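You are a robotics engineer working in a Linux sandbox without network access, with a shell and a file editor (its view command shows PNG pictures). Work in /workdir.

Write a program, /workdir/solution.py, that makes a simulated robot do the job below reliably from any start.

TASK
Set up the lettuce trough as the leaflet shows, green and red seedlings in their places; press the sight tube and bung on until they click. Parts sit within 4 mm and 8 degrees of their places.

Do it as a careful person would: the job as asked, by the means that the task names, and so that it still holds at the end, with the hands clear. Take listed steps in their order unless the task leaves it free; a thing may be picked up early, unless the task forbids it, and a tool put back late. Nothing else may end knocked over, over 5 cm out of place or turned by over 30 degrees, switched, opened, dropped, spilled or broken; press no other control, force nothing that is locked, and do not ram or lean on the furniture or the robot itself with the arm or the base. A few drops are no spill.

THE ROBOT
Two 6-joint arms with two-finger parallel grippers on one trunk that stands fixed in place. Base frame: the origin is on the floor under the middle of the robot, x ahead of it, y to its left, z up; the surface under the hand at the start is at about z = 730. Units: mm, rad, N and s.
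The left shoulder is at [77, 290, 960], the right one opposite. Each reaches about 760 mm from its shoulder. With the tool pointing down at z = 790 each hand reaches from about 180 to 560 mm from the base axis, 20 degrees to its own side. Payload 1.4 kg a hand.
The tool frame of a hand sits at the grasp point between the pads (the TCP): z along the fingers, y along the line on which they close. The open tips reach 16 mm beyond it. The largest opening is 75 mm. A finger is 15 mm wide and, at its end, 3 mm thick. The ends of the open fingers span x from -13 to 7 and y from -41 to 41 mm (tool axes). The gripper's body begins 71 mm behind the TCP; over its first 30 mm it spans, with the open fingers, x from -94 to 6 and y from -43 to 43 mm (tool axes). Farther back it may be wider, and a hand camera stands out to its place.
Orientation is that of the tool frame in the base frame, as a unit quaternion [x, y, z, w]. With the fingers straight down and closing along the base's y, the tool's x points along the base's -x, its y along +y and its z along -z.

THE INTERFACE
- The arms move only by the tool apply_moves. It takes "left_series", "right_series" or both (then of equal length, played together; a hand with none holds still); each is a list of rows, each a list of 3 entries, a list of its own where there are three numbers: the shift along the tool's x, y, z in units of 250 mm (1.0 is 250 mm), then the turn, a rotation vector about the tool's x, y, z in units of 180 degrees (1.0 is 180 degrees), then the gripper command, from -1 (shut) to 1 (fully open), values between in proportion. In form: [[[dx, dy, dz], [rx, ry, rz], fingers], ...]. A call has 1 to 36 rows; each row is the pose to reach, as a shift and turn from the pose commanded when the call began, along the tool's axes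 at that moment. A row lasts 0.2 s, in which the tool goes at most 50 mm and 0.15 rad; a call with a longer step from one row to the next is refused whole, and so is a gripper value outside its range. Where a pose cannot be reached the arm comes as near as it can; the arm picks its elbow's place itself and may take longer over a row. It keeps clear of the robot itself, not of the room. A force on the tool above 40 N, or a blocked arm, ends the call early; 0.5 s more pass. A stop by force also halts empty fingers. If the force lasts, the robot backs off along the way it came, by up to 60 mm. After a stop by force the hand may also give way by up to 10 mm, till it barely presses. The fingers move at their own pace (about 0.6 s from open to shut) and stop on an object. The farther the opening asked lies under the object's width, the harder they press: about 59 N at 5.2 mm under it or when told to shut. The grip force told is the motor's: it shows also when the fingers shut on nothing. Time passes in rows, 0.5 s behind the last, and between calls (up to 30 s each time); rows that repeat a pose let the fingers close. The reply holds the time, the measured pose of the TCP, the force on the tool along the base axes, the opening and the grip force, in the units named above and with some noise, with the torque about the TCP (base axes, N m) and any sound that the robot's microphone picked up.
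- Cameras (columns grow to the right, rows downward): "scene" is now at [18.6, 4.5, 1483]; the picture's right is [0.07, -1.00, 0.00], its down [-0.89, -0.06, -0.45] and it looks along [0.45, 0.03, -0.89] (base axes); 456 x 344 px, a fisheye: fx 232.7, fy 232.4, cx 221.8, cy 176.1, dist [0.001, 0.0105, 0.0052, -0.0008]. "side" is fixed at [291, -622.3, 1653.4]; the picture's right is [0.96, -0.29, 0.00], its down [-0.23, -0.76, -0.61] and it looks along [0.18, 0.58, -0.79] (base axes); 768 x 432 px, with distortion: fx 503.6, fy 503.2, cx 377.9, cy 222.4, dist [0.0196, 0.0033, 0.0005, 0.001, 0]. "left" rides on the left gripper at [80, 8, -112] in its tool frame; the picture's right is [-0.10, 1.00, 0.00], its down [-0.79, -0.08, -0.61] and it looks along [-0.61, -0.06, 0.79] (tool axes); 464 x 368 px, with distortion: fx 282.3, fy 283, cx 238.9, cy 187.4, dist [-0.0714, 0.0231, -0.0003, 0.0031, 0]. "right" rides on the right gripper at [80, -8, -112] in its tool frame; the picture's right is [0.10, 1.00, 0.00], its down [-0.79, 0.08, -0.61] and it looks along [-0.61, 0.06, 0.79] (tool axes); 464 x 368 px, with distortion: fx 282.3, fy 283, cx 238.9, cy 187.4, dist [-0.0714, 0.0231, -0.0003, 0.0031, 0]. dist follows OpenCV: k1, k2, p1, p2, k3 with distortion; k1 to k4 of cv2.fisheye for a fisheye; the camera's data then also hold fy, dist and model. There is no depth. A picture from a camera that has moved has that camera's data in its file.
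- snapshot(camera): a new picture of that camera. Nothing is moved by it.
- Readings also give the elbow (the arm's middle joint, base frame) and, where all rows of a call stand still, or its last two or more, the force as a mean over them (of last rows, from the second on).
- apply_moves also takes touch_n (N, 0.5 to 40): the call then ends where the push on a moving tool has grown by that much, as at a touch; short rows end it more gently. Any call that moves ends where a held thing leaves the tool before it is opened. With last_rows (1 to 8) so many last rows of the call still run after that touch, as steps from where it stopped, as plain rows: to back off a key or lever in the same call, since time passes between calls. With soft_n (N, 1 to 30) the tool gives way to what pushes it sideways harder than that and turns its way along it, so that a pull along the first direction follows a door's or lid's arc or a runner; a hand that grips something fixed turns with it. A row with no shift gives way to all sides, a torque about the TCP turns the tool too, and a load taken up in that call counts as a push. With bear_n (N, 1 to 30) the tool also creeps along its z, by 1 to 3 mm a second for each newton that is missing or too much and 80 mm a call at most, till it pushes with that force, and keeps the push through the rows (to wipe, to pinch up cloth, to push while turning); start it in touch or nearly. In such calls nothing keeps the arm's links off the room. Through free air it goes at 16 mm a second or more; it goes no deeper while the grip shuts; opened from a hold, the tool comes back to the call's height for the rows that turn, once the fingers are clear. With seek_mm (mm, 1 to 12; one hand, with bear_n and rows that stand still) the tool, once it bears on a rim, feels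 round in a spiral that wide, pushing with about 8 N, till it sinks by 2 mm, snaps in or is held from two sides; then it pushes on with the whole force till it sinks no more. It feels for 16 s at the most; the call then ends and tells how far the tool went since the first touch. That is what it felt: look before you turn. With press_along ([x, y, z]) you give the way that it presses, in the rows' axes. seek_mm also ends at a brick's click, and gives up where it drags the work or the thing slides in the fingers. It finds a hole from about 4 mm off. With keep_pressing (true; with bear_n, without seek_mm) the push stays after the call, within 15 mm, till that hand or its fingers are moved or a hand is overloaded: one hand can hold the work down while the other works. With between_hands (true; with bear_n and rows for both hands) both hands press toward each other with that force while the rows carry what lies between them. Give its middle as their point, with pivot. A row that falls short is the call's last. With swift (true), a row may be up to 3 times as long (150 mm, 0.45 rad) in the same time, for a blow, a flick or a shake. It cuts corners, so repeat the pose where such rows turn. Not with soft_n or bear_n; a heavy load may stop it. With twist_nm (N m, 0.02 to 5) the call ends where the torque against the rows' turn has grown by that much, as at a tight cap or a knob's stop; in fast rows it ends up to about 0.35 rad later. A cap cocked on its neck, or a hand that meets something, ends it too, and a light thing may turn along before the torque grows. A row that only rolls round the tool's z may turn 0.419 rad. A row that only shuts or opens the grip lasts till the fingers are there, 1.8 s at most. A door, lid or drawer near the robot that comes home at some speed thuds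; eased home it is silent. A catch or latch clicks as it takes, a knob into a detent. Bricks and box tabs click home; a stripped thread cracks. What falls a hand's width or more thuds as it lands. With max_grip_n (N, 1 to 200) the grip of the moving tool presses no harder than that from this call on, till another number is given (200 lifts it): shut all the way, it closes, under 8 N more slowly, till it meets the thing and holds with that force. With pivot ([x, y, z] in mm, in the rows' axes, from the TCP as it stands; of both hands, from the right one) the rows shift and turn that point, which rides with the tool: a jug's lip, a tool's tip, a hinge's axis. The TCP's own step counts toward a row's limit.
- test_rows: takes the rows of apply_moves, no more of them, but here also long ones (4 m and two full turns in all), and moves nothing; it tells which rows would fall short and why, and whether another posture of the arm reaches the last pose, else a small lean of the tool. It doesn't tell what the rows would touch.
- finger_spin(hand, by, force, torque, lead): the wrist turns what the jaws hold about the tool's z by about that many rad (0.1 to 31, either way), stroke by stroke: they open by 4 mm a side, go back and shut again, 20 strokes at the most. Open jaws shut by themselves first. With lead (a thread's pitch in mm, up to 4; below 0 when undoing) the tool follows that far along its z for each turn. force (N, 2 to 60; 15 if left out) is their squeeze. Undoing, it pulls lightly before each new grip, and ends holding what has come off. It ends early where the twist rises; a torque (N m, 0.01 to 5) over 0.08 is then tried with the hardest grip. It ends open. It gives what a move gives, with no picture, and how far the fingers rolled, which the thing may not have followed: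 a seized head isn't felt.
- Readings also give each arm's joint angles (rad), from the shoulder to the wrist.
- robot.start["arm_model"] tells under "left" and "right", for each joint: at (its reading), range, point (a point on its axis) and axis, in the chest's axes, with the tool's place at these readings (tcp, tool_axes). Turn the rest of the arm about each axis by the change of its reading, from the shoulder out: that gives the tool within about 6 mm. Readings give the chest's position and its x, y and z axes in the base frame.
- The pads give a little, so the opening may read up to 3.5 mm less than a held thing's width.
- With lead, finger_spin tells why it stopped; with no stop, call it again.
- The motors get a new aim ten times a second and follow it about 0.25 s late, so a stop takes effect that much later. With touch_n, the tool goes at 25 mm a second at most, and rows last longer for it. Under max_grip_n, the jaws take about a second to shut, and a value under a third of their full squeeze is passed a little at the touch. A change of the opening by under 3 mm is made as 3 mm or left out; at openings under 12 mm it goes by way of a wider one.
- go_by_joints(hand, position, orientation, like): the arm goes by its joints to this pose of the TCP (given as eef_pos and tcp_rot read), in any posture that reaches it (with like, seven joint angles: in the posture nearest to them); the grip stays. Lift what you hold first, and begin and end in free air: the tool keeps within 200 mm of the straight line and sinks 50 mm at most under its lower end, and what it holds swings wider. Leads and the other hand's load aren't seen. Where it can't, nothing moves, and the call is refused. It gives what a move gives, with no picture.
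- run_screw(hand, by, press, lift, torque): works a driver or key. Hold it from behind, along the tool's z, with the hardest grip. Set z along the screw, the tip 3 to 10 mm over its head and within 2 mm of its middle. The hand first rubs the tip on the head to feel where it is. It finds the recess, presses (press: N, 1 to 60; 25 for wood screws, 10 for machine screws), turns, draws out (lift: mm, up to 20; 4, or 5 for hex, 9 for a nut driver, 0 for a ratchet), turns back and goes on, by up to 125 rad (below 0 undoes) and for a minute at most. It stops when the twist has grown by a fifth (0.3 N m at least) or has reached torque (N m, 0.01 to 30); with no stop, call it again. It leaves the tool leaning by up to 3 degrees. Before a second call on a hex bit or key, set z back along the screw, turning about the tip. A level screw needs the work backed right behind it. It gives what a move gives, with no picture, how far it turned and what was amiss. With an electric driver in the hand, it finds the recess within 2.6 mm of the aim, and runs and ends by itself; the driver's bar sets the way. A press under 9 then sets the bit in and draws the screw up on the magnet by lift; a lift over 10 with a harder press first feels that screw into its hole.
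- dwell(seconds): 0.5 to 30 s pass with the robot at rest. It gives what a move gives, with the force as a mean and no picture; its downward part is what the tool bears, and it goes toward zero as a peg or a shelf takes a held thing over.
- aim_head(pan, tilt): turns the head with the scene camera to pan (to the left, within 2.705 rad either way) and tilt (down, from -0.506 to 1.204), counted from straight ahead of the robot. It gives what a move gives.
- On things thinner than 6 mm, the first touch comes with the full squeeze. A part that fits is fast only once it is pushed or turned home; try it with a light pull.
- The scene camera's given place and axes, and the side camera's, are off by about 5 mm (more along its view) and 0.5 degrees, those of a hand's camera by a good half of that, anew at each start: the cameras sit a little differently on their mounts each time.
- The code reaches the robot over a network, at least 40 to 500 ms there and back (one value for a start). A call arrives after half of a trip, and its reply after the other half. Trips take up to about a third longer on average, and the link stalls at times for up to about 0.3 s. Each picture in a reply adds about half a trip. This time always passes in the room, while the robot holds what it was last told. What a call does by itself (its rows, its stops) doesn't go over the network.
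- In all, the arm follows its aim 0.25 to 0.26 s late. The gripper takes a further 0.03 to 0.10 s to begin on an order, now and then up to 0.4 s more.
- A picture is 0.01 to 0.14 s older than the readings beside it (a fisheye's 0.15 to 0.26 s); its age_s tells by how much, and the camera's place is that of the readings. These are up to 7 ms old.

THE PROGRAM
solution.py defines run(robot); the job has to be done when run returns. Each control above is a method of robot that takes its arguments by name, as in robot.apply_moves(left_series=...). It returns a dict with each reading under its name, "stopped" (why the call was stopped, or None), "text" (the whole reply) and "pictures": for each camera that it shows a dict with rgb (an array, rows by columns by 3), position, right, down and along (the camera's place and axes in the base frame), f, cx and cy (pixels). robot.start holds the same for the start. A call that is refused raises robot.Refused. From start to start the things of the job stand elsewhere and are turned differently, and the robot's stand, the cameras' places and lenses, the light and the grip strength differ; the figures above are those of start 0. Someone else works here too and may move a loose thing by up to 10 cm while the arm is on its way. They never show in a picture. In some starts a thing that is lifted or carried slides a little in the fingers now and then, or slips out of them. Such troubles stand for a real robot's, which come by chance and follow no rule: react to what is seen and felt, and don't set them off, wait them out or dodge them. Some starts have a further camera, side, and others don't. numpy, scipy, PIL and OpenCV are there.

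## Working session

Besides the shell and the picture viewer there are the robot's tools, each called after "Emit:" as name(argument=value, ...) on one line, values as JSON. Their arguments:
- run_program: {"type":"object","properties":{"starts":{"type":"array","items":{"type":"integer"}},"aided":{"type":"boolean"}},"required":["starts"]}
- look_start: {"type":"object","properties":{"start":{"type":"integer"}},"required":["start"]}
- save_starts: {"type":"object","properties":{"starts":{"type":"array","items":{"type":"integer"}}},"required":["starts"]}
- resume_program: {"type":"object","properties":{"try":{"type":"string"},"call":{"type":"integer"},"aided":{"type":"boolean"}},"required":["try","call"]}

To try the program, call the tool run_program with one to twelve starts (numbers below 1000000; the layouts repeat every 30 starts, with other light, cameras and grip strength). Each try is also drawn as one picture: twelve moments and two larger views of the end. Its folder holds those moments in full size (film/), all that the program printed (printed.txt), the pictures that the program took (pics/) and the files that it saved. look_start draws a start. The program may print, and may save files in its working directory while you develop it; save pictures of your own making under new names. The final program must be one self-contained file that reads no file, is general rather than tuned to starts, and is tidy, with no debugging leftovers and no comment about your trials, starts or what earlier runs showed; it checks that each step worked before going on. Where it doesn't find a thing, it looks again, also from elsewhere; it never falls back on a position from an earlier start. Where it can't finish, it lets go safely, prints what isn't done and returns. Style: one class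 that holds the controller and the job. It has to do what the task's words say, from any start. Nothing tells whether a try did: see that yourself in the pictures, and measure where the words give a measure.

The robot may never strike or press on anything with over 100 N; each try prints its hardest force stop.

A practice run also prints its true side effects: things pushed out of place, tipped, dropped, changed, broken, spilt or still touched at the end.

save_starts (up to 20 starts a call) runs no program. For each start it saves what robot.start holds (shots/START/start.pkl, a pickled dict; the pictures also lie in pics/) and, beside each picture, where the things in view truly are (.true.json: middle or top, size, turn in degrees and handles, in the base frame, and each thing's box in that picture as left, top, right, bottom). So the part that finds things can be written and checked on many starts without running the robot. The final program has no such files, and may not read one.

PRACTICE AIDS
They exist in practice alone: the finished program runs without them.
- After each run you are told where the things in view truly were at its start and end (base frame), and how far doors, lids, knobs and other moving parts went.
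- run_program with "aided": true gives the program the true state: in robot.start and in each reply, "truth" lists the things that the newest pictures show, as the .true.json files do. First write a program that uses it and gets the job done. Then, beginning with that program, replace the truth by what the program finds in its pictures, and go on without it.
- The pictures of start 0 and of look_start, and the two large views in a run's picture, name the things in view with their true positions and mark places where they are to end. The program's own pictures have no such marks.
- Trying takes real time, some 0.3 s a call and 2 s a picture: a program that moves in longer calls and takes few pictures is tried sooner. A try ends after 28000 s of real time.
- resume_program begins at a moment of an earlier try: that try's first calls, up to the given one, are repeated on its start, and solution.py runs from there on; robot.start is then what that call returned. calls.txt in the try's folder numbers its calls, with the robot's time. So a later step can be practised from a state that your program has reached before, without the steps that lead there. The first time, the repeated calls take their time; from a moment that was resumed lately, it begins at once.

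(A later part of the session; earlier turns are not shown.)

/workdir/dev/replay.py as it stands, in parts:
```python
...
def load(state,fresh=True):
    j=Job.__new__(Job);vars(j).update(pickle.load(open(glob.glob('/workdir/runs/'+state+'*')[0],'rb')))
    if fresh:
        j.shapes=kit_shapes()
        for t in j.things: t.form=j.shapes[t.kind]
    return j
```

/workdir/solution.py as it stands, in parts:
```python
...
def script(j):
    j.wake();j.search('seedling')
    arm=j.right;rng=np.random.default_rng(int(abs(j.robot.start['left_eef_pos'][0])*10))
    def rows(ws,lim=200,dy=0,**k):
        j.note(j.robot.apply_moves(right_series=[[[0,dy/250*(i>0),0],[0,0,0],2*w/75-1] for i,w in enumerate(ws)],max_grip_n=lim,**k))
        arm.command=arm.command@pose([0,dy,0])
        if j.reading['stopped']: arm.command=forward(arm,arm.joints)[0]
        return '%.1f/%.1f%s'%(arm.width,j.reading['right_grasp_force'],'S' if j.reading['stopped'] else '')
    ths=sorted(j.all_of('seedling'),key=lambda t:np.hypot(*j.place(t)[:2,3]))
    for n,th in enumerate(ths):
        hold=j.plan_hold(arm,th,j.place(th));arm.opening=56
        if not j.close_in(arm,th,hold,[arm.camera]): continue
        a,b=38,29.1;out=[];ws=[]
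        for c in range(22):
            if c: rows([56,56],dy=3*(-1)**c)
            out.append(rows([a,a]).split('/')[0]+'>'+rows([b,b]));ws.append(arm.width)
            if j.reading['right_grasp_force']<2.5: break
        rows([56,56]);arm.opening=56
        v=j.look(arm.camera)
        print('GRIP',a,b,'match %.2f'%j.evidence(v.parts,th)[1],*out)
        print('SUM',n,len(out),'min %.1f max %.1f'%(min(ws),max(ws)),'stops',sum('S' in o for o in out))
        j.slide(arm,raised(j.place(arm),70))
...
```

```bash
cd /workdir; for s in 5 6 7 8; do echo == $s; grep -E "^GRIP" runs/034_start$s/trace.txt | cut -c1-420; done; grep -h TEXT runs/034_start5/trace.txt | head -5
```

```text
== 5
GRIP 38 29.1 match 0.76 38.0>30.0/6.1 38.0>30.0/6.0 38.0>30.0/5.5 38.0>28.8/0.5S
GRIP 38 29.1 match 0.72 38.0>30.0/7.1 38.0>30.2/6.6 38.2>29.8/8.9 37.8>30.0/7.0 38.0>30.0/6.8 38.0>29.5/10.0 38.5>29.2/10.1 38.2>29.5/8.6 38.5>29.2/9.9 38.2>29.2/9.2S 38.2>29.5/0.1S
GRIP 38 29.1 match 0.65 38.5>29.8/9.8 37.8>30.0/8.0 38.0>30.0/6.5 38.0>30.2/6.2 38.2>29.5/4.8S 38.5>28.8/9.0S 37.8>29.5/4.3 38.5>28.8/8.9S 37.8>29.5/4.8 38.5>28.8/7.8S 37.8>29.5/4.2 37.5>28.8/8.4S 37.8>29.5/4.1 38.5>28.8/8.4S 37.8>29.5/4.2 38.5>28.8/8.5S 37.8>29.5/4.4 38.5>28.8/8.8S 37.8>29.5/4.7 38.5>28.8/8.7S 37.8>29.5/4.2 38.5>28.8/8.6S
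GRIP 38 29.1 match 1.00 37.8>30.0/6.7 38.0>30.0/6.0 38.0>30.0/5.7 38.0>30.0/5.5 38.0>30.0/5.7 38.0>30.0/6.0 38.0>30.0/5.7 38.0>30.0/5.9 38.0>30.0/6.3 38.0>30.0/6.3 38.0>30.0/6.2 38.0>30.0/6.3 38.0>30.0/5.8 38.0>30.0/5.9 38.0>30.0/5.8 38.0>30.0/5.4 38.0>30.0/6.2 38.0>30.0/5.4 38.0>29.8/5.2 37.8>29.8/5.9 37.8>29.8/6.3 37.8>29.8/5.7
GRIP 38 29.1 match 0.78 37.8>30.0/6.0 38.0>30.0/6.2 38.0>30.0/6.1 38.0>30.0/6.2 38.0>30.0/5.8 38.0>30.0/5.9 38.0>30.0/6.0 38.0>30.0/5.9 38.0>30.0/5.3 38.0>30.0/5.5 38.0>30.0/6.1 38.0>30.0/6.3 38.0>30.0/5.3 38.0>30.0/5.8 38.0>30.0/5.6 38.0>30.0/5.9 38.0>30.0/5.7 38.0>30.0/6.3 38.0>30.0/6.1 38.0>29.2/0.0S
GRIP 38 29.1 match 0.71 38.2>29.5/10.0 37.5>29.8/9.2 37.8>30.0/7.5 38.0>30.0/6.4 38.0>28.8/0.0S
== 6
GRIP 38 29.1 match 0.98 37.9>30.1/5.6 38.1>30.1/5.0 38.1>30.0/4.9 37.9>30.0/4.6 37.9>30.0/5.4 37.9>30.0/4.7 37.9>30.0/5.0 37.9>30.0/5.4 37.9>30.0/4.9 37.9>30.0/4.6 37.9>30.0/5.1 37.9>30.1/5.6 38.1>30.1/4.7 38.1>30.1/5.2 38.1>30.1/5.0 38.1>30.1/4.2 38.1>30.1/4.6 38.1>30.0/5.1 37.9>30.0/4.4 37.9>30.0/4.9 37.9>30.0/4.9 37.9>30.0/5.1
GRIP 38 29.1 match 0.60 37.9>30.1/5.6 38.1>30.1/4.8 38.1>30.1/5.1 38.2>29.2/0.3S
GRIP 38 29.1 match 0.65 38.2>29.2/7.8 38.2>29.4/7.0 38.4>29.2/6.8 38.2>29.2/7.8S 38.2>29.2/0.2S
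GRIP 38 29.1 match 0.63 38.2>29.4/7.7 38.4>28.9/0.1S
GRIP 38 29.1 match 1.00 37.9>30.0/5.3 37.9>29.8/4.7 37.9>29.8/4.9 37.9>29.8/5.1 37.9>29.8/5.2 37.9>29.8/4.9 37.9>30.0/5.8 37.9>30.0/5.1 37.9>30.1/5.0 38.1>30.1/5.3 38.1>30.1/4.6 38.1>30.1/4.7 38.1>30.0/5.2 37.9>30.0/5.2 37.9>30.0/4.6 37.9>30.0/4.8 37.9>29.8/4.6 37.9>29.8/4.7 37.9>29.8/5.1 37.9>29.8/5.3 37.8>29.8/5.2 37.8>29.8/5.2
GRIP 38 29.1 match 1.00 37.8>29.8/5.6 37.9>30.0/5.1 37.9>30.0/5.2 37.9>30.0/5.3 37.9>30.0/5.4 37.9>30.0/4.8 37.9>30.0/4.8 37.9>30.0/5.2 37.9>30.0/4.6 37.9>30.0/4.7 37.9>30.0/4.9 37.9>30.0/4.6 37.9>30.0/5.2 37.9>30.0/4.7 37.9>30.1/5.3 38.1>30.1/4.9 38.1>30.1/5.3 38.1>30.1/4.5 38.1>30.1/5.4 38.1>30.1/5.1 38.1>30.1/5.3 38.1>30.1/4.6
== 7
GRIP 38 29.1 match 0.71 38.1>29.9/5.6 38.1>29.9/6.3 38.1>29.9/6.1 38.1>29.9/5.7 38.1>29.9/5.8 38.1>29.9/5.8 38.1>30.1/5.7 38.1>30.1/5.9 38.1>30.1/6.0 38.1>30.1/6.0 38.1>30.3/6.6 38.1>30.3/6.4 38.2>30.1/5.2 38.1>30.1/5.5 38.1>29.9/5.9 38.1>29.9/5.4 38.1>29.9/5.8 38.1>29.9/5.6 38.1>29.9/5.9 38.1>29.9/6.5 38.1>29.9/6.0 38.1>29.9/6.0
GRIP 38 29.1 match 0.96 38.1>29.9/6.5 38.1>30.1/6.5 38.1>30.1/6.0 38.1>30.1/6.2 38.1>30.1/5.8 38.1>30.1/5.4 38.1>30.3/6.0 38.2>30.3/6.2 38.2>30.3/5.8 38.2>30.3/6.5 38.2>30.3/5.9 38.2>30.3/5.8 38.2>30.3/5.5 38.2>30.3/5.7 38.2>30.3/5.9 38.2>30.3/6.1 38.2>30.3/6.2 38.2>30.3/6.2 38.2>30.3/5.8 38.2>30.3/6.0 38.2>30.3/5.6 38.2>30.3/6.1
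GRIP 38 29.1 match 1.00 38.2>30.3/5.8 38.2>30.3/5.2 38.2>30.3/5.8 38.2>30.3/6.0 38.2>30.3/5.6 38.2>30.3/5.8 38.2>30.3/6.2 38.2>30.3/6.5 38.2>30.3/5.3 38.2>30.3/6.0 38.2>30.3/5.8 38.2>30.3/6.1 38.2>30.3/6.4 38.2>30.3/5.7 38.2>30.3/5.8 38.2>30.3/5.9 38.2>30.3/6.0 38.2>30.3/5.6 38.2>30.3/6.5 38.2>30.3/6.6 38.2>30.3/5.8 38.2>30.3/5.8
GRIP 38 29.1 match 1.00 38.2>30.1/4.9 38.1>30.1/5.7 38.1>29.9/5.3 38.1>29.9/5.9 38.1>29.9/6.2 37.9>29.9/5.3 37.9>29.9/5.2 37.9>29.9/5.7 37.9>29.9/6.2 37.9>29.9/5.8 37.9>29.9/5.6 37.9>29.9/6.2 38.1>29.9/6.0 38.1>29.9/5.5 38.1>29.9/6.4 38.1>29.9/5.8 37.9>29.9/5.7 37.9>29.9/6.4 37.9>29.9/5.9 37.9>29.9/5.3 37.9>29.9/6.3 38.1>29.9/6.2
GRIP 38 29.1 match 0.93 38.1>29.9/5.1 37.9>29.9/5.7 37.9>29.9/5.2 37.9>29.9/6.1 37.9>29.9/6.1 37.9>29.9/6.2 37.9>29.9/5.9 37.9>29.9/5.9 37.9>29.9/6.4 38.1>29.9/5.5 38.1>29.9/6.4 38.1>29.9/6.0 38.1>29.9/5.7 38.1>29.9/6.0 38.1>29.9/5.9 38.1>30.1/6.0 38.1>30.1/6.2 38.1>30.1/5.8 38.1>30.1/5.9 38.1>30.1/6.0 38.1>30.3/6.2 38.2>30.3/5.9
GRIP 38 29.1 match 1.00 38.2>30.3/5.7 38.2>30.1/6.1 38.1>30.1/5.9 38.1>30.1/5.5 38.1>30.1/6.2 38.1>30.1/5.3 38.1>30.1/5.6 38.1>30.1/5.7 38.1>30.1/5.6 38.1>30.1/5.5 38.1>30.1/5.5 38.1>30.1/5.8 38.1>30.1/6.7 38.1>30.1/6.1 38.1>30.1/5.6 38.1>30.1/6.0 38.1>30.1/5.9 38.1>30.1/6.4 38.1>30.1/5.6 38.1>30.1/5.9 38.1>30.1/5.7 38.1>30.1/6.4
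== 8
GRIP 38 29.1 match 0.75 38.0>30.0/5.3 38.0>29.6/7.9 37.6>29.6/6.4 37.6>30.0/5.8 38.0>30.0/5.7 38.0>30.0/5.5 38.0>30.0/5.9 38.0>30.0/5.5 38.0>30.0/5.4 38.0>30.0/5.1 38.0>30.0/5.6 38.0>30.0/5.4 38.0>30.0/5.5 38.0>30.0/5.3 38.0>30.0/5.0 38.0>30.0/5.7 38.0>30.0/5.2 38.0>30.0/5.1 38.0>30.0/5.6 38.0>30.0/5.8 38.0>30.0/5.3 38.0>30.0/5.9
GRIP 38 29.1 match 0.63 38.0>30.0/5.0 38.0>30.0/5.9 38.0>30.0/5.5 38.0>30.0/5.5 38.0>30.0/5.2 38.0>30.0/5.2 38.0>30.0/5.2 38.0>30.0/5.1 38.0>29.3/7.2 38.4>28.5/0.1S
GRIP 38 29.1 match 0.61 37.6>30.0/7.2 38.0>30.0/6.2 38.0>30.0/5.7 38.0>30.0/5.5 38.0>29.3/8.5S 38.4>29.3/8.0S 38.4>29.3/0.0S
GRIP 38 29.1 match 0.48 38.4>29.3/0.0S
GRIP 38 29.1 match 0.67 38.4>29.3/6.9 38.4>28.9/0.1S
GRIP 38 29.1 match 0.60 38.0>30.0/5.7 38.0>30.0/4.7 38.0>29.3/8.3 38.4>29.6/7.6 38.4>22.4/17.6S 37.6>29.6/0.0
   # 27 TEXT ['stopped in row 2 (right hand): the held thing left the tool; the commanded pose is now the measured one']
   # 63 TEXT ['stopped in row 2 (right hand): the held thing left the tool; the commanded pose is now the measured one']
   # 66 TEXT ['stopped in row 2 (right hand): the held thing left the tool; the commanded pose is now the measured one']
   # 87 TEXT ['stopped in row 2 (right hand): the held thing left the tool; the commanded pose is now the measured one']
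   # 90 TEXT ['stopped in row 2 (right hand): the held thing left the tool; the commanded pose is now the measured one']
```

```bash
cd /workdir; cat > /tmp/gx.py <<'E'
import pickle,glob,numpy as np,collections
R=[]
for f in sorted(glob.glob('/workdir/runs/03[0-4]_*/log.pkl')+glob.glob('/workdir/runs/02[6-9]_*/log.pkl')):
    L=pickle.load(open(f,'rb'))['log'];w=75;t=0;crushed=False
    for name,kw,r in L:
        if name=='apply_moves' and 'right_series' in kw:
            rows=kw['right_series'];still=all(np.abs(x[0]).max()<1e-6 for x in rows)
            asks=[round((x[2]+1)*37.5,2) for x in rows]
            if still and asks[-1]<33: R.append((f.split('/')[3],w,asks,kw.get('max_grip_n'),r['right_gripper_width'],r['right_grasp_force'],bool(r['stopped']),round(r['time']-t,1),{k:v for k,v in kw.items() if k not in('right_series','max_grip_n')}))
        if 'right_gripper_width' in r: w=r['right_gripper_width'];t=r['time']
pickle.dump(R,open('/tmp/gr.pkl','wb'))
C=collections.defaultdict(list)
for x in R: C[(round(x[1]/2)*2,tuple(x[2]),x[3],str(x[8]))].append(x)
for k,v in sorted(C.items(),key=lambda a:(a[0][1][-1],str(a[0]))):
    if len(v)>=3: print(k,len(v),'stops',sum(x[6] for x in v),'w',np.percentile([x[4] for x in v],[0,25,50,75,100]).round(1))
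E
python3 /tmp/gx.py
```

```text
(34, (0.0, 0.0), 12, '{}') 20 stops 0 w [22.9 22.9 22.9 22.9 22.9]
(34, (0.0, 0.0), 2, '{}') 3 stops 0 w [23.1 23.1 23.1 23.1 23.1]
(34, (0.0, 0.0), 6, '{}') 7 stops 0 w [22.9 22.9 23.1 23.1 23.1]
(36, (0.0, 0.0), 2, '{}') 17 stops 0 w [22.9 23.1 23.1 23.1 23.1]
(36, (0.0, 0.0), 6, '{}') 13 stops 0 w [22.9 22.9 23.1 23.1 23.1]
(40, (0.0, 0.0), 1.5, '{}') 67 stops 0 w [27.3 30.4 30.8 30.9 31.5]
(40, (0.0, 0.0), 3, '{}') 52 stops 0 w [26.2 30.4 30.4 30.8 31.3]
(40, (0.0, 0.0), 6, '{}') 60 stops 0 w [26.4 28.9 29.  29.5 30.5]
(34, (21.0, 21.0), 200, '{}') 19 stops 0 w [22.9 22.9 22.9 22.9 22.9]
(36, (22.3, 22.3), 200, '{}') 20 stops 0 w [23.1 23.1 23.1 23.1 23.1]
(36, (23.0, 23.0), 200, '{}') 20 stops 0 w [23.2 23.2 23.2 23.2 23.2]
(36, (23.5, 23.5), 200, '{}') 19 stops 0 w [23.2 23.2 23.2 23.2 23.2]
(34, (24.0, 24.0), 200, '{}') 20 stops 0 w [24. 24. 24. 24. 24.]
(26, (26.5, 26.5), None, '{}') 6 stops 0 w [25.5 25.5 25.6 26.  26.2]
(28, (26.5, 26.5), None, '{}') 6 stops 0 w [27.3 27.3 27.3 28.6 29. ]
(28, (27.0, 27.0), None, '{}') 12 stops 0 w [27.  27.3 27.8 28.5 28.5]
(28, (27.4, 27.4), None, '{}') 12 stops 0 w [27.  27.3 27.6 27.9 28.5]
(28, (27.8, 27.8), None, '{}') 12 stops 0 w [27.3 27.5 28.2 28.5 28.8]
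(38, (28.1, 28.1), 200, '{}') 26 stops 11 w [27.7 27.8 28.5 28.5 29.5]
(56, (28.1, 28.1), 200, '{}') 24 stops 5 w [27.4 27.4 27.6 28.2 29.5]
(28, (28.2, 28.2), None, '{}') 8 stops 0 w [27.3 27.4 27.7 28.2 29. ]
(30, (28.2, 28.2), None, '{}') 4 stops 0 w [29.2 29.2 29.4 29.5 29.5]
(28, (28.6, 28.6), None, '{}') 10 stops 0 w [27.3 27.5 28.  28.3 28.5]
(38, (28.6, 28.6), 200, '{}') 24 stops 4 w [25.1 29.  29.4 29.6 29.8]
(56, (28.6, 28.6), 200, '{}') 6 stops 3 w [28.3 28.6 29.  29.4 29.7]
(28, (29.0, 29.0), None, '{}') 6 stops 0 w [28.1 28.2 28.3 28.8 29. ]
(30, (29.0, 29.0), None, '{}') 6 stops 0 w [29.2 29.2 29.4 30.2 30.5]
(38, (29.1, 29.1), 200, '{}') 401 stops 26 w [22.4 29.9 30.  30.1 30.3]
(56, (29.1, 29.1), 200, '{}') 34 stops 2 w [29.  30.  30.1 30.1 30.2]
(28, (29.3, 29.3), None, '{}') 4 stops 0 w [28.5 28.5 28.8 29.  29. ]
(30, (29.3, 29.3), None, '{}') 8 stops 0 w [30.  30.1 30.2 30.4 30.5]
(30, (29.6, 29.6), None, '{}') 22 stops 1 w [29.2 29.6 30.3 30.5 30.8]
(40, (29.6, 29.6), 10, '{}') 4 stops 1 w [30.  30.4 30.5 30.6 30.8]
(40, (29.6, 29.6), 200, '{}') 4 stops 0 w [29.2 29.4 29.8 30.2 30.3]
(40, (29.6, 29.6), 6, '{}') 4 stops 0 w [28.5 29.  29.8 30.4 30.8]
(28, (29.8, 29.8), 200, '{}') 4 stops 0 w [28.9 28.9 28.9 28.9 28.9]
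(30, (29.8, 29.8), 200, '{}') 13 stops 0 w [29.3 29.3 29.3 30.  30.4]
(34, (29.8, 29.8), 200, '{}') 5 stops 1 w [30.  30.  30.  30.1 30.4]
(36, (29.8, 29.8), 200, '{}') 13 stops 12 w [26.7 28.9 29.3 29.3 29.5]
(40, (29.8, 29.8), 200, '{}') 39 stops 15 w [28.6 29.1 29.7 30.1 30.5]
(42, (29.8, 29.8), 20, '{}') 19 stops 9 w [23.2 29.6 30.  30.3 30.5]
(42, (29.8,), 200, '{}') 11 stops 3 w [29.8 30.  30.  30.2 30.5]
(44, (29.8, 29.8), 200, '{}') 8 stops 2 w [29.6 29.8 30.1 30.4 30.4]
(46, (29.8, 29.8), 200, '{}') 10 stops 5 w [23.2 29.5 29.8 30.2 30.3]
(56, (29.8, 29.8), 200, '{}') 52 stops 18 w [28.6 29.5 30.  30.3 30.6]
(74, (29.8, 29.8), 200, '{}') 12 stops 6 w [24.9 29.1 29.6 29.9 30.5]
(76, (29.8, 29.8), 200, '{}') 8 stops 2 w [29.1 29.6 30.2 30.3 30.4]
(30, (30.0, 30.0), None, '{}') 10 stops 0 w [29.8 30.  30.4 30.4 30.5]
(34, (30.0, 30.0), 200, '{}') 32 stops 18 w [26.8 29.6 29.6 30.4 30.6]
(40, (30.0, 30.0), 200, '{}') 52 stops 27 w [29.5 29.5 29.6 30.3 30.6]
(40, (36.6, 36.6, 33.3, 33.3, 30.0, 30.0), 200, '{}') 26 stops 10 w [28.9 29.3 29.8 30.4 30.5]
(30, (30.5, 30.5), None, '{}') 10 stops 0 w [30.  30.4 30.6 30.8 30.8]
(42, (30.5, 30.5), 200, '{}') 60 stops 19 w [29.5 29.6 29.7 30.  31. ]
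(42, (30.5, 30.5), 3, '{}') 27 stops 5 w [29.3 30.  30.4 30.5 31. ]
(42, (30.5,), 200, '{}') 44 stops 4 w [29.5 29.7 29.8 29.8 30.4]
(42, (30.9, 30.9), 200, '{}') 15 stops 0 w [29.5 30.5 31.  31.2 31.2]
(30, (31.0, 31.0), None, '{}') 6 stops 0 w [29.8 30.  30.8 30.9 30.9]
(32, (31.0, 31.0), None, '{}') 6 stops 0 w [31.2 31.2 31.2 31.3 31.3]
(34, (31.0, 31.0), 200, '{}') 122 stops 1 w [30.8 30.8 30.8 31.2 31.2]
(36, (31.0, 31.0), 200, '{}') 6 stops 0 w [30.  30.8 31.  31.2 31.2]
(32, (31.5, 31.5), None, '{}') 12 stops 0 w [31.  31.9 32.1 32.2 32.4]
(36, (31.6, 31.6), 200, '{}') 64 stops 0 w [31.2 31.5 32.  32.  32. ]
(44, (31.6, 31.6), 200, '{}') 53 stops 0 w [31.5 31.8 31.8 31.9 31.9]
(46, (31.6, 31.6), 200, '{}') 11 stops 0 w [31.2 31.9 31.9 31.9 31.9]
```

```bash
cd /workdir; cat > /tmp/gy.py <<'E'
import pickle,sys
R=pickle.load(open('/tmp/gr.pkl','rb'))
for a in map(float,sys.argv[1:]):
    last=None;print('\nASK',a,end='')
    for x in R:
        if x[2][-1]==a and x[1]>32.5:
            k=(x[0],round(x[1]/4),len(x[2]),x[3])
            if k!=last: print('\n ',k,end=' ');last=k
            print('%.1f>%.1f/%.0f%s'%(x[1],x[4],x[5],'S'*x[6]),end=' ')
E
python3 /tmp/gy.py 31 30.9 30.5 30 | cut -c1-900
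```

```text
ASK 31.0
  ('026_start5', 10, 2, 200) 40.0>31.2/2 
  ('026_start5', 10, 2, 6) 40.2>30.8/3 
  ('026_start5', 10, 2, 10) 40.0>31.2/0 
  ('026_start6', 10, 2, 200) 40.0>31.3/1 
  ('026_start6', 10, 2, 6) 40.4>30.9/3 
  ('026_start6', 10, 2, 10) 40.4>29.8/6 
  ('032_start5', 9, 2, 200) 35.0>31.2/1 35.2>30.0/7 35.0>31.2/2 35.2>30.8/0 34.8>30.8/0 34.8>30.8/0 34.8>30.8/0 34.8>30.8/0 34.8>30.8/0 34.8>30.8/0 34.8>30.8/0 34.8>30.8/0 34.8>30.8/0 34.8>30.8/0 34.8>30.8/0 34.8>30.8/0 34.8>30.8/0 34.8>30.8/0 34.8>30.8/0 34.8>30.8/0 34.8>30.8/0 34.8>30.8/0 34.8>30.8/0 34.8>30.8/0 34.8>30.8/0 34.8>30.8/0 34.8>30.8/0 34.8>30.8/0 34.8>30.8/0 34.8>30.8/0 34.8>30.8/0 34.8>30.8/0 
  ('032_start5', 8, 2, 200) 33.8>31.0/2S 34.0>30.8/0 33.8>30.8/0 33.8>30.8/0 33.8>30.8/0 33.8>30.8/0 33.8>30.8/0 33.8>30.8/0 33.8>30.8/0 33.8>30.8/0 33.8>30.8/0 33.8>30.8/0 33.8>30.8/0 33.8>30.8/0 33.8>30.8/0 33.8>30.8/0 33.8>30.8/0 33.8>30.8/0 33.8>30.8/0 33.8>30.8/0 33.8>30.8/0 33.8>30.8/0 33.8>30.8/0 33.8>30.8/0 33.8>30.8/0 33.8>30.8/0 33.8>30.8/0 33.8>30.8/0 33.8>30.8/0 33.8>30.8/0 33.8>30.8/0 33.8>30.8/0 
  ('032_start8', 9, 2, 200) 34.6>31.2/2 35.0>31.2/0 35.3>30.8/0 34.6>30.8/0 34.6>30.8/0 34.6>30.8/0 34.6>30.8/0 34.6>30.8/0 34.6>30.8/0 34.6>30.8/0 34.6>30.8/0 34.6>30.8/0 34.6>30.8/0 34.6>30.8/0 34.6>30.8/0 34.6>30.8/0 34.6>30.8/0 34.6>30.8/0 34.6>30.8/0 34.6>30.8/0 34.6>30.8/0 34.6>30.8/0 34.6>30.8/0 34.6>30.8/0 34.6>30.8/0 34.6>30.8/0 34.6>30.8/0 34.6>30.8/0 34.6>30.8/0 34.6>30.8/0 34.6>30.8/0 34.6>30.8/0 
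  ('032_start8', 8, 2, 200) 33.8>31.2/2 
  ('032_start8', 9, 2, 200) 34.2>31.2/0 34.2>31.2/0 34.2>31.2/0 34.2>31.2/0 34.2>31.2/0 34.2>31.2/0 34.2>31.2/0 34.2>31.2/0 34.2>31.2/0 34.2>31.2/0 34.2>31.2/0 34.2>31.2/0 34.2>31.2/0 34.2>31.2/0 34.2>31.2/0 34.2>31.2/0 34.2>31.2/0 34.2>31.2/0 34.2>31.2/0 34.2>31.2/0 34.2>31.2/0 34.2>31.2/0 34.2>31.2/0 34.2>31.2/0 34.2>31.2/0 34.2>31.2/0 34.2>31.2/0 34.2>31.2/0 34.2>31.2/0 34.2>31.2/0 34.2>31.2/0 
ASK 30.9
  ('030_start5', 10, 2, 200) 42.0>31.0/2 42.0>30.5/0 
  ('030_start5', 11, 2, 200) 42.5>30.5/0 
  ('030_start6', 10, 2, 200) 41.7>31.0/2 42.0>31.2/0 
  ('030_start6', 11, 2, 200) 42.1>29.5/5 
  ('030_start6', 10, 2, 200) 41.5>31.0/2 42.0>31.2/0 
  ('030_start6', 11, 2, 200) 42.1>29.5/6 
  ('030_start6', 10, 2, 200) 41.5>31.0/1 42.0>31.2/0 
  ('030_start6', 11, 2, 200) 42.1>30.9/0 
  ('030_start8', 11, 2, 200) 42.6>30.0/7 
  ('030_start8', 10, 2, 200) 41.8>31.2/0 
  ('030_start8', 11, 2, 200) 42.2>31.2/0 
ASK 30.5
  ('026_start5', 10, 2, 200) 40.2>30.8/4 
  ('026_start5', 10, 2, 6) 39.8>30.0/7 
  ('026_start5', 10, 2, 10) 40.2>31.2/0 
  ('026_start6', 10, 2, 200) 40.4>30.8/2 
  ('026_start6', 10, 2, 6) 39.9>30.6/4S 
  ('026_start6', 10, 2, 10) 39.8>30.4/3 
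  ('030_start5', 10, 1, 200) 42.0>30.0/8 42.0>30.0/8 41.8>29.8/8 41.8>29.8/8 41.8>29.8/8 41.8>29.8/8 41.8>29.8/8 41.8>29.8/8S 41.8>29.8/8 41.8>29.8/9 41.8>29.8/8 41.8>29.8/8S 41.8>29.8/8 41.8>29.8/7S 41.8>29.8/8 41.8>29.8/8 41.8>29.8/8 41.8>29.8/8 41.8>29.8/8 41.8>29.8/8 
  ('030_start5', 11, 2, 200) 42.5>31.0/4 
  ('030_start5', 10, 2, 200) 42.0>30.0/8 42.0>30.0/8S 42.0>30.0/8 42.0>30.0/8 42.0>30.0/8S 42.0>30.0/8S 42.0>30.0/8 42.0>30.0/8 42.0>30.0/8S 42.0>30.0/7S 42.0>30.8/4 41.8>30.0/8S 42.0>30.0/8 42.0>30.0/8 42.0>30.0/8S 42.0>30.0/7S 42.0>30.0/8 42.0>30.0/8S 42.0>30.0/8 
  ('030_start5', 11, 2, 3) 42.5>30.2/5 42.2>30.0/5 
  ('030_start5', 10, 2, 3) 42.0>30.0/6 42.0>30.0/5 42.0>30.0/6 42.0>30.0/6 42.0>30.5/4S 41.5>30.0/6 42.0>30.5/4 41.5>30.0/7 42.0>30.5/3 41.5>30.5/5 
  ('030_start5', 11, 2, 3) 42.5>30.8/2 
  ('030_start5', 10, 2, 3) 41.8>30.5/3S 41.5>30.0/7 42.0>30.8/4S 41.8>30.5/5 41.5>30.5/5 
  ('030_start5', 11, 2, 3) 42.5>31.0/3 
  ('030_start5', 10, 2, 3) 42.0>30.8/4S 
  ('030_start6', 10, 1, 200) 42.0>29.8/7 41.9>29.7/7 41.7>29.7/6 41.7>29.7/7 41.7>29.8/7 41.9>29.7/7 41.7>29.7/6 41.7>29.8/7 41.9>29.7/7 41.7>29.7/7 41.7>29.8/6 41.9>29.7/7 41.7>29.7/7 41.7>29.8/6 41.9>29.7/7 41.7>29.5/7 41.5>29.7/7 41.7>29.8/8 41.7>29.8/7 41.9>29.8/6S 
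  ('030_start6', 10, 2, 200) 42.0>29.7/7 41.7>29.7/6 41.7>29.7/6 41.7>29.5/7 41.5>29.5/7 41.5>29.5/6 41.5>29.5/6 41.5>29.5/6 41.5>29.5/7 41.5>29.7/7S 41.7>29.7/7 41.7>29.7/6 41.7>29.7/7S 41.7>29.5/7 41.5>29.5/6 41.5>29.5/7 41.5>29.5/7S 41.5>29.5/7 41.5>29.8/6S 41.9>29.7/7 
  ('030_start6', 10, 2, 3) 41.9>30.4/3S 41.5>30.3/4 
  ('030_start6', 11, 2, 3) 42.3>30.8/3 
  ('030_start6', 10, 2, 3) 41.9>30.4/0 
  ('030_start6', 11, 2, 3) 42.4>29.4/0 
  ('030_start8', 11, 2, 200) 42.2>29.6/7 
  ('030_start8', 10, 2, 200) 41.8>30.0/6S 41.8>29.6/7 41.8>29.6/8S 41.8>29.6/7 41.8>29.6/7 41.8>29.6/7S 41.8>29.6/8 41.8>29.6/7S 41.8>29.6/7 41.8>29.6/7 41.8>29.6/8S 41.8>29.6/8 41.4>29.6/7S 41.8>29.6/7 41.4>29.6/7 41.4>29.6/8 41.4>29.6/7 41.4>29.6/7 41.4>30.4/0 
  ('030_start8', 11, 2, 3) 42.2>30.0/0 42.2>29.3/0 
  ('030_start8', 10, 1, 200) 41.8>29.6/6 41.4>29.6/6 41.4>30.4/0 
  ('030_start8', 11, 1, 200) 42.6>30.4/0 
ASK 30.0
  ('026_start5', 10, 2, 200) 39.8>30.5/4 
  ('026_start5', 10, 2, 6) 40.0>30.0/8 
  ('026_start5', 10, 2, 10) 40.2>31.5/0 
  ('026_start6', 10, 2, 200) 39.8>30.4/3 
  ('026_start6', 10, 2, 6) 39.6>30.4/4 
  ('026_start6', 10, 2, 10) 40.4>29.8/6S 
  ('027_start5', 10, 6, 200) 40.0>30.5/3 39.5>30.5/4 40.5>29.8/9S 39.8>30.5/5 40.5>29.8/9S 39.8>30.5/5 40.5>29.8/9S 39.8>30.5/5 40.5>29.8/8S 39.8>30.5/5 40.5>30.2/0S 
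  ('027_start5', 10, 2, 200) 40.2>29.5/9S 39.5>30.2/4 40.2>29.5/9S 39.5>29.5/8 39.5>30.2/4 40.2>29.5/9S 39.5>30.2/4 40.2>29.5/9S 40.5>29.5/8S 39.5>30.2/4 40.2>29.5/8S 39.5>30.2/4 40.2>29.5/8S 39.5>30.2/4 40.2>29.5/8S 39.5>29.5/8 39.5>29.5/8S 39.5>30.2/4 40.2>29.5/9S 40.5>29.5/8 39.5>30.2/4 40.2>29.5/8S 
  ('027_start5', 8, 2, 200) 33.5>29.8/0S 
  ('027_start6', 8, 2, 200) 34.0>30.6/3 33.6>30.4/4 33.4>26.8/4S 
  ('027_start6', 10, 6, 200) 39.4>30.4/4 40.4>29.8/0S 
  ('027_start6', 10, 2, 200) 40.4>29.5/7S 39.6>30.3/4 40.4>30.0/0S 
  ('027_start7', 10, 2, 200) 40.0>30.6/3 39.6>30.3/5 40.3>29.6/8S 39.4>30.3/5 40.3>29.6/8S 39.4>30.3/4 40.3>29.6/9S 39.4>29.6/8S 39.4>30.3/4 40.3>29.6/9S 40.5>29.6/8S 39.4>30.3/4 40.3>29.6/8S 39.4>30.3/4 40.3>29.6/8S 39.4>30.3/4 40.3>29.6/8S 39.4>29.6/8S 39.4>30.3/4 40.3>29.6/8S 39.4>30.3/4 40.3>29.6/8S 
  ('027_start7', 8, 2, 200) 33.5>30.4/4 33.3>29.6/9S 33.7>30.4/4 33.3>29.6/9S 33.7>30.4/5 33.3>29.6/9S 33.7>30.4/5 33.3>29.6/8S 33.7>30.4/4 33.3>29.6/8S 33.7>30.4/4 33.3>29.6/8S 33.7>30.4/4 33.3>29.6/9S 33.5>30.3/5 33.3>29.6/8S 33.7>30.3/4 33.3>29.6/9S 33.5>30.3/5 33.3>29.6/8S 33.7>30.3/5 33.3>29.6/9S 
  ('027_start7', 10, 6, 200) 39.4>30.4/5 40.5>29.8/0S 
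  ('027_start8', 10, 2, 200) 40.3>29.6/8S 39.5>30.4/4 40.3>29.6/0S 
  ('027_start8', 8, 2, 200) 33.8>30.4/3 33.4>29.3/7S 33.4>29.3/8S 33.4>29.6/7S 33.4>29.6/8S 33.4>29.6/1S 
  ('027_start8', 10, 6, 200) 39.5>30.4/4 40.3>29.3/7S 40.3>29.3/7S 40.3>29.3/7 40.3>29.3/7 40.3>29.3/7 40.3>29.3/7 40.3>29.3/7 40.3>29.3/7 40.3>28.9/7 39.9>30.0/0S 
```

```bash
cd /workdir; cat > /tmp/gz.py <<'E'
import pickle,glob,numpy as np,collections
T=collections.defaultdict(list)
for f in sorted(glob.glob('/workdir/runs/03[0-4]_*/log.pkl')+glob.glob('/workdir/runs/02[6-9]_*/log.pkl')):
    L=pickle.load(open(f,'rb'))['log'];w=75;crushed=False
    for name,kw,r in L:
        if name=='snapshot': crushed=False
        if name=='apply_moves' and 'right_series' in kw:
            rows=kw['right_series'];still=all(np.abs(x[0]).max()<1e-6 for x in rows)
            a=round((rows[-1][2]+1)*37.5,2);W,F=r['right_gripper_width'],r['right_grasp_force']
            if still and 26<a<31.2 and w>32.5 and not crushed and kw.get('max_grip_n')==200 and '026_' not in f and len(rows)<3:
                crushed=F<max(0.6,(31.5-W)*1.2) or W<27
                T[a,int(((w-a+0.025)%1)*5)].append((W,F,bool(r['stopped']),crushed))
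        if 'right_gripper_width' in r: w=r['right_gripper_width']
for k,v in sorted(T.items()):
    v=np.array(v);ok=v[v[:,3]==0]
    print(k[0],'frac %.1f-%.1f'%(k[1]/5,k[1]/5+.2),'n',len(v),'stop',int(v[:,2].sum()),'crush',int(v[:,3].sum()),*([np.percentile(ok[:,0],[0,50,100]).round(1),np.percentile(ok[:,1],[0,50,100]).round(1)] if len(ok) else []))
E
python3 /tmp/gz.py
```

```text
28.1 frac 0.0-0.2 n 3 stop 3 crush 2 [28.5 28.5 28.5] [4.5 4.5 4.5]
28.1 frac 0.2-0.4 n 2 stop 1 crush 0 [27.7 28.3 28.9] [8.2 9.  9.7]
28.1 frac 0.4-0.6 n 16 stop 10 crush 3 [27.8 27.8 29.5] [ 4.6  8.6 11. ]
28.1 frac 0.6-0.8 n 7 stop 0 crush 0 [28.5 28.5 28.5] [4.  4.3 4.7]
28.1 frac 0.8-1.0 n 6 stop 0 crush 0 [29.2 29.4 29.5] [6.7 7.6 9.1]
28.6 frac 0.0-0.2 n 5 stop 2 crush 1 [28.9 29.  29.7] [3.9 7.  8.7]
28.6 frac 0.2-0.4 n 8 stop 3 crush 3 [29.2 29.4 29.5] [ 7.8  8.3 10.5]
28.6 frac 0.4-0.6 n 4 stop 2 crush 2 [28.9 29.1 29.3] [8.  8.4 8.7]
28.6 frac 0.6-0.8 n 4 stop 0 crush 0 [29.5 29.5 29.8] [6.3 7.4 8.2]
28.6 frac 0.8-1.0 n 8 stop 0 crush 0 [29.2 29.7 29.8] [ 5.8  7.2 10.6]
29.1 frac 0.0-0.2 n 166 stop 6 crush 3 [29.2 30.1 30.3] [ 4.1  5.8 10. ]
29.1 frac 0.2-0.4 n 12 stop 7 crush 6 [29.2 29.4 29.6] [6.8 7.8 8.9]
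29.1 frac 0.4-0.6 n 22 stop 10 crush 1 [28.8 29.2 30. ] [ 5.8  8.5 10.2]
29.1 frac 0.6-0.8 n 38 stop 0 crush 0 [29.5 29.8 30. ] [4.1 5.1 8. ]
29.1 frac 0.8-1.0 n 196 stop 5 crush 4 [29.3 30.  30.2] [ 4.3  5.6 10. ]
29.8 frac 0.0-0.2 n 47 stop 22 crush 6 [28.6 29.4 30.6] [ 2.2  7.  13.4]
29.8 frac 0.2-0.4 n 38 stop 27 crush 8 [28.6 29.3 30.4] [ 3.1  7.6 11.1]
29.8 frac 0.4-0.6 n 30 stop 12 crush 7 [29.3 30.2 30.3] [2.8 5.6 7.7]
29.8 frac 0.6-0.8 n 23 stop 3 crush 1 [28.6 30.2 30.5] [ 2.3  4.2 11.9]
29.8 frac 0.8-1.0 n 13 stop 0 crush 0 [30.  30.1 30.4] [2.3 2.7 4.9]
30.0 frac 0.0-0.2 n 2 stop 0 crush 0 [30.6 30.6 30.6] [3.  3.  3.1]
30.0 frac 0.2-0.4 n 31 stop 31 crush 1 [29.5 29.6 29.6] [7.5 8.5 9.4]
30.0 frac 0.4-0.6 n 37 stop 14 crush 4 [29.3 30.2 30.4] [3.5 4.5 8.4]
30.0 frac 0.6-0.8 n 11 stop 0 crush 0 [30.3 30.4 30.4] [3.7 4.4 4.8]
30.0 frac 0.8-1.0 n 1 stop 0 crush 0 [30.4 30.4 30.4] [2.8 2.8 2.8]
30.5 frac 0.0-0.2 n 13 stop 3 crush 0 [29.5 29.5 31. ] [3.6 6.6 6.9]
30.5 frac 0.2-0.4 n 52 stop 10 crush 0 [29.5 29.8 30. ] [5.6 7.2 8.9]
30.5 frac 0.4-0.6 n 29 stop 9 crush 0 [29.7 30.  30.8] [4.  7.5 8.5]
30.5 frac 0.6-0.8 n 1 stop 0 crush 0 [29.6 29.6 29.6] [7. 7. 7.]
30.5 frac 0.8-1.0 n 8 stop 1 crush 2 [29.6 29.6 29.6] [5.6 7.2 7.5]
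30.9 frac 0.0-0.2 n 3 stop 0 crush 2 [31. 31. 31.] [1.7 1.7 1.7]
30.9 frac 0.6-0.8 n 1 stop 0 crush 0 [30. 30. 30.] [6.7 6.7 6.7]
30.9 frac 0.8-1.0 n 2 stop 0 crush 1 [31. 31. 31.] [2. 2. 2.]
31.0 frac 0.0-0.2 n 4 stop 0 crush 2 [31.2 31.2 31.2] [0.9 1.2 1.5]
31.0 frac 0.2-0.4 n 3 stop 0 crush 2 [30. 30. 30.] [7.1 7.1 7.1]
31.0 frac 0.6-0.8 n 1 stop 0 crush 0 [31.2 31.2 31.2] [1.6 1.6 1.6]
31.0 frac 0.8-1.0 n 2 stop 1 crush 0 [31.  31.1 31.2] [2.2 2.2 2.3]
```

```bash
cd /workdir; python3 - <<'E'
s=open('solution.py').read()
s=s.replace("if c: rows([56,56],dy=3*(-1)**c)","rows([75,75,56] if n%2==0 else [56,56],dy=3*(-1)**c*(c>0))")
s=s.replace("out.append(rows([a,a]).split('/')[0]+'>'+rows([b,b]));ws.append(arm.width)","o=rows([a,a]).split('/')[0];b=arm.width-0.72-round(arm.width-0.72-29.3);out.append(o+'>'+rows([b,b]));ws.append(arm.width)")
s=s.replace("<2.5: break","<1.5: break")
open('solution.py','w').write(s)
E
```

```text
(no output)
```

Emit:
run_program(starts=[5,6,8,9], aided=true)

```text
start 5: the program ran to its end; ended at 593 s after 450 calls; force stops 0; side effects: none; picture: runs/035_start5/film.png
truly, at the start (base frame, mm): lettuce trough middle [477.0, 31.0, 773.0], turned -89.0 degrees; level float middle [637.0, -202.0, 783.0], turned -89.0 degrees; trough lid middle [651.0, 33.0, 755.0], turned -89.0 degrees; net cup middle [451.0, 266.0, 761.0], turned -89.0 degrees; green lettuce seedling middle [458.0, -279.0, 777.0], turned -89.0 degrees; net cup middle [450.0, 341.0, 761.0], turned -89.0 degrees; red lettuce seedling middle [457.0, -204.0, 777.0], turned -39.0 degrees; net cup middle [449.0, 416.0, 761.0], turned -89.0 degrees; green lettuce seedling middle [538.0, -278.0, 777.0], turned 11.0 degrees; net cup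 middle [531.0, 267.0, 761.0], turned -89.0 degrees; red lettuce seedling middle [458.0, -354.0, 777.0], turned 61.0 degrees; net cup middle [530.0, 342.0, 761.0], turned -89.0 degrees; green lettuce seedling middle [538.0, -353.0, 777.0], turned 111.0 degrees; net cup middle [529.0, 417.0, 761.0], turned -89.0 degrees; red lettuce seedling middle [537.0, -203.0, 777.0], turned 161.0 degrees; sight tube middle [638.0, -277.0, 762.0], turned -89.0 degrees
truly, at the end (base frame, mm): lettuce trough middle [477.0, 31.0, 773.0], turned -89.0 degrees; level float middle [637.0, -202.0, 783.0], turned -89.0 degrees; trough lid middle [651.0, 33.0, 755.0], turned -89.0 degrees; net cup middle [451.0, 266.0, 761.0], turned -89.0 degrees; green lettuce seedling middle [458.0, -281.0, 777.0], turned -90.0 degrees; net cup middle [450.0, 341.0, 761.0], turned -89.0 degrees; red lettuce seedling middle [457.0, -205.0, 777.0], turned -39.0 degrees; net cup middle [449.0, 416.0, 761.0], turned -89.0 degrees; green lettuce seedling middle [538.0, -279.0, 777.0], turned 13.0 degrees; net cup middle [531.0, 267.0, 761.0], turned -89.0 degrees; red lettuce seedling middle [459.0, -355.0, 777.0], turned 61.0 degrees; net cup middle [530.0, 342.0, 761.0], turned -89.0 degrees; green lettuce seedling middle [539.0, -354.0, 777.0], turned 111.0 degrees; net cup middle [529.0, 417.0, 761.0], turned -89.0 degrees; red lettuce seedling middle [537.0, -204.0, 777.0], turned 161.0 degrees; sight tube middle [638.0, -277.0, 762.0], turned -89.0 degrees
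SUM 0 22 min 30.0 max 30.5 stops 0
 SUM 1 22 min 30.2 max 30.2 stops 0
 SUM 2 22 min 30.0 max 30.5 stops 0
 SUM 3 22 min 30.0 max 30.2 stops 0
 SUM 4 22 min 29.8 max 30.2 stops 0
 SUM 5 22 min 30.0 max 30.2 stops 0
 real 561 sim 593 calls 450

start 6: the program ran to its end; ended at 672 s after 450 calls; force stops 0; side effects: none; picture: runs/035_start6/film.png
truly, at the start (base frame, mm): lettuce trough middle [480.0, 35.0, 773.0], turned -90.0 degrees; level float middle [637.0, -200.0, 783.0], turned -90.0 degrees; trough lid middle [654.0, 35.0, 755.0], turned -90.0 degrees; net cup middle [458.0, 270.0, 761.0], turned -90.0 degrees; green lettuce seedling middle [457.0, -275.0, 777.0], turned -90.0 degrees; net cup middle [458.0, 345.0, 761.0], turned -90.0 degrees; red lettuce seedling middle [457.0, -200.0, 777.0], turned -40.0 degrees; net cup middle [458.0, 420.0, 761.0], turned -90.0 degrees; green lettuce seedling middle [537.0, -275.0, 777.0], turned 10.0 degrees; net cup middle [538.0, 270.0, 761.0], turned -90.0 degrees; red lettuce seedling middle [457.0, -350.0, 777.0], turned 60.0 degrees; net cup middle [538.0, 345.0, 761.0], turned -90.0 degrees; green lettuce seedling middle [537.0, -350.0, 777.0], turned 110.0 degrees; net cup middle [538.0, 420.0, 761.0], turned -90.0 degrees; red lettuce seedling middle [537.0, -200.0, 777.0], turned 160.0 degrees; sight tube middle [637.0, -275.0, 762.0], turned -90.0 degrees
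truly, at the end (base frame, mm): lettuce trough middle [480.0, 35.0, 773.0], turned -90.0 degrees; level float middle [637.0, -200.0, 783.0], turned -90.0 degrees; trough lid middle [654.0, 35.0, 755.0], turned -90.0 degrees; net cup middle [458.0, 270.0, 761.0], turned -90.0 degrees; green lettuce seedling middle [457.0, -276.0, 777.0], turned -91.0 degrees; net cup middle [458.0, 345.0, 761.0], turned -90.0 degrees; red lettuce seedling middle [458.0, -201.0, 777.0], turned -40.0 degrees; net cup middle [458.0, 420.0, 761.0], turned -90.0 degrees; green lettuce seedling middle [537.0, -276.0, 777.0], turned 10.0 degrees; net cup middle [538.0, 270.0, 761.0], turned -90.0 degrees; red lettuce seedling middle [458.0, -351.0, 777.0], turned 61.0 degrees; net cup middle [538.0, 345.0, 761.0], turned -90.0 degrees; green lettuce seedling middle [537.0, -352.0, 777.0], turned 109.0 degrees; net cup middle [538.0, 420.0, 761.0], turned -90.0 degrees; red lettuce seedling middle [538.0, -201.0, 777.0], turned 160.0 degrees; sight tube middle [637.0, -275.0, 762.0], turned -90.0 degrees
SUM 0 22 min 29.8 max 30.1 stops 0
 SUM 1 22 min 30.1 max 30.3 stops 0
 SUM 2 22 min 29.8 max 30.4 stops 0
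 SUM 3 22 min 29.8 max 30.1 stops 0
 SUM 4 22 min 29.7 max 30.1 stops 0
 SUM 5 22 min 30.0 max 30.0 stops 0
 real 605 sim 672 calls 450

start 8: the program ran to its end; ended at 590 s after 407 calls; force stops 0; side effects: trough plant broken; picture: runs/035_start8/film.png
truly, at the start (base frame, mm): lettuce trough middle [488.0, 30.0, 773.0], turned -90.0 degrees; level float middle [645.0, -205.0, 783.0], turned -90.0 degrees; trough lid middle [662.0, 30.0, 755.0], turned -90.0 degrees; net cup middle [465.0, 265.0, 761.0], turned -90.0 degrees; green lettuce seedling middle [465.0, -280.0, 777.0], turned -90.0 degrees; net cup middle [465.0, 340.0, 761.0], turned -90.0 degrees; red lettuce seedling middle [465.0, -205.0, 777.0], turned -40.0 degrees; net cup middle [465.0, 415.0, 761.0], turned -90.0 degrees; green lettuce seedling middle [545.0, -280.0, 777.0], turned 10.0 degrees; net cup middle [545.0, 265.0, 761.0], turned -90.0 degrees; red lettuce seedling middle [465.0, -355.0, 777.0], turned 60.0 degrees; net cup middle [545.0, 340.0, 761.0], turned -90.0 degrees; green lettuce seedling middle [545.0, -355.0, 777.0], turned 110.0 degrees; net cup middle [545.0, 415.0, 761.0], turned -90.0 degrees; red lettuce seedling middle [545.0, -205.0, 777.0], turned 160.0 degrees; sight tube middle [645.0, -280.0, 762.0], turned -90.0 degrees
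truly, at the end (base frame, mm): lettuce trough middle [488.0, 30.0, 773.0], turned -90.0 degrees; level float middle [645.0, -205.0, 783.0], turned -90.0 degrees; trough lid middle [662.0, 30.0, 755.0], turned -90.0 degrees; net cup middle [465.0, 265.0, 761.0], turned -90.0 degrees; green lettuce seedling middle [465.0, -281.0, 777.0], turned -91.0 degrees; net cup middle [465.0, 340.0, 761.0], turned -90.0 degrees; red lettuce seedling middle [466.0, -206.0, 777.0], turned -40.0 degrees; net cup middle [465.0, 415.0, 761.0], turned -90.0 degrees; green lettuce seedling middle [545.0, -280.0, 777.0], turned 10.0 degrees; net cup middle [545.0, 265.0, 761.0], turned -90.0 degrees; red lettuce seedling middle [465.0, -355.0, 777.0], turned 60.0 degrees; net cup middle [545.0, 340.0, 761.0], turned -90.0 degrees; green lettuce seedling middle [546.0, -356.0, 777.0], turned 109.0 degrees; net cup middle [545.0, 415.0, 761.0], turned -90.0 degrees; red lettuce seedling middle [545.0, -206.0, 777.0], turned 160.0 degrees; sight tube middle [645.0, -280.0, 762.0], turned -90.0 degrees
SUM 0 22 min 29.3 max 30.0 stops 0
 SUM 1 22 min 29.6 max 30.0 stops 0
 SUM 2 22 min 29.6 max 30.0 stops 0
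 SUM 3 9 min 29.3 max 30.0 stops 2
 SUM 4 22 min 29.6 max 30.0 stops 0
 SUM 5 22 min 30.0 max 30.0 stops 0
 real 553 sim 590 calls 407

start 9: the program ran to its end; ended at 449 s after 261 calls; force stops 0; side effects: trough plant broken; trough plant broken; trough plant broken; trough plant broken; picture: runs/035_start9/film.png
truly, at the start (base frame, mm): lettuce trough middle [484.0, 30.0, 773.0], turned -90.0 degrees; level float middle [643.0, -204.0, 783.0], turned -90.0 degrees; trough lid middle [658.0, 31.0, 755.0], turned -90.0 degrees; net cup middle [459.0, 265.0, 761.0], turned -90.0 degrees; green lettuce seedling middle [463.0, -280.0, 777.0], turned -90.0 degrees; net cup middle [458.0, 340.0, 761.0], turned -90.0 degrees; red lettuce seedling middle [463.0, -205.0, 777.0], turned -40.0 degrees; net cup middle [458.0, 415.0, 761.0], turned -90.0 degrees; green lettuce seedling middle [543.0, -279.0, 777.0], turned 10.0 degrees; net cup middle [539.0, 265.0, 761.0], turned -90.0 degrees; red lettuce seedling middle [464.0, -355.0, 777.0], turned 60.0 degrees; net cup middle [538.0, 340.0, 761.0], turned -90.0 degrees; green lettuce seedling middle [544.0, -354.0, 777.0], turned 110.0 degrees; net cup middle [538.0, 415.0, 761.0], turned -90.0 degrees; red lettuce seedling middle [543.0, -204.0, 777.0], turned 160.0 degrees; sight tube middle [643.0, -279.0, 762.0], turned -90.0 degrees
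truly, at the end (base frame, mm): lettuce trough middle [484.0, 30.0, 773.0], turned -90.0 degrees; level float middle [643.0, -204.0, 783.0], turned -90.0 degrees; trough lid middle [658.0, 31.0, 755.0], turned -90.0 degrees; net cup middle [459.0, 265.0, 761.0], turned -90.0 degrees; green lettuce seedling middle [464.0, -280.0, 777.0], turned -90.0 degrees; net cup middle [458.0, 340.0, 761.0], turned -90.0 degrees; red lettuce seedling middle [463.0, -207.0, 777.0], turned -39.0 degrees; net cup middle [458.0, 415.0, 761.0], turned -90.0 degrees; green lettuce seedling middle [544.0, -280.0, 777.0], turned 11.0 degrees; net cup middle [539.0, 265.0, 761.0], turned -90.0 degrees; red lettuce seedling middle [464.0, -355.0, 777.0], turned 60.0 degrees; net cup middle [538.0, 340.0, 761.0], turned -90.0 degrees; green lettuce seedling middle [544.0, -355.0, 777.0], turned 110.0 degrees; net cup middle [538.0, 415.0, 761.0], turned -90.0 degrees; red lettuce seedling middle [543.0, -207.0, 777.0], turned 160.0 degrees; sight tube middle [643.0, -279.0, 762.0], turned -90.0 degrees
SUM 0 11 min 29.2 max 30.3 stops 1
 SUM 1 22 min 28.2 max 30.3 stops 16
 SUM 2 10 min 28.6 max 29.9 stops 2
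 SUM 3 1 min 29.2 max 29.2 stops 1
 SUM 4 22 min 28.6 max 29.9 stops 10
 SUM 5 3 min 28.6 max 29.9 stops 2
 real 405 sim 449 calls 261
```

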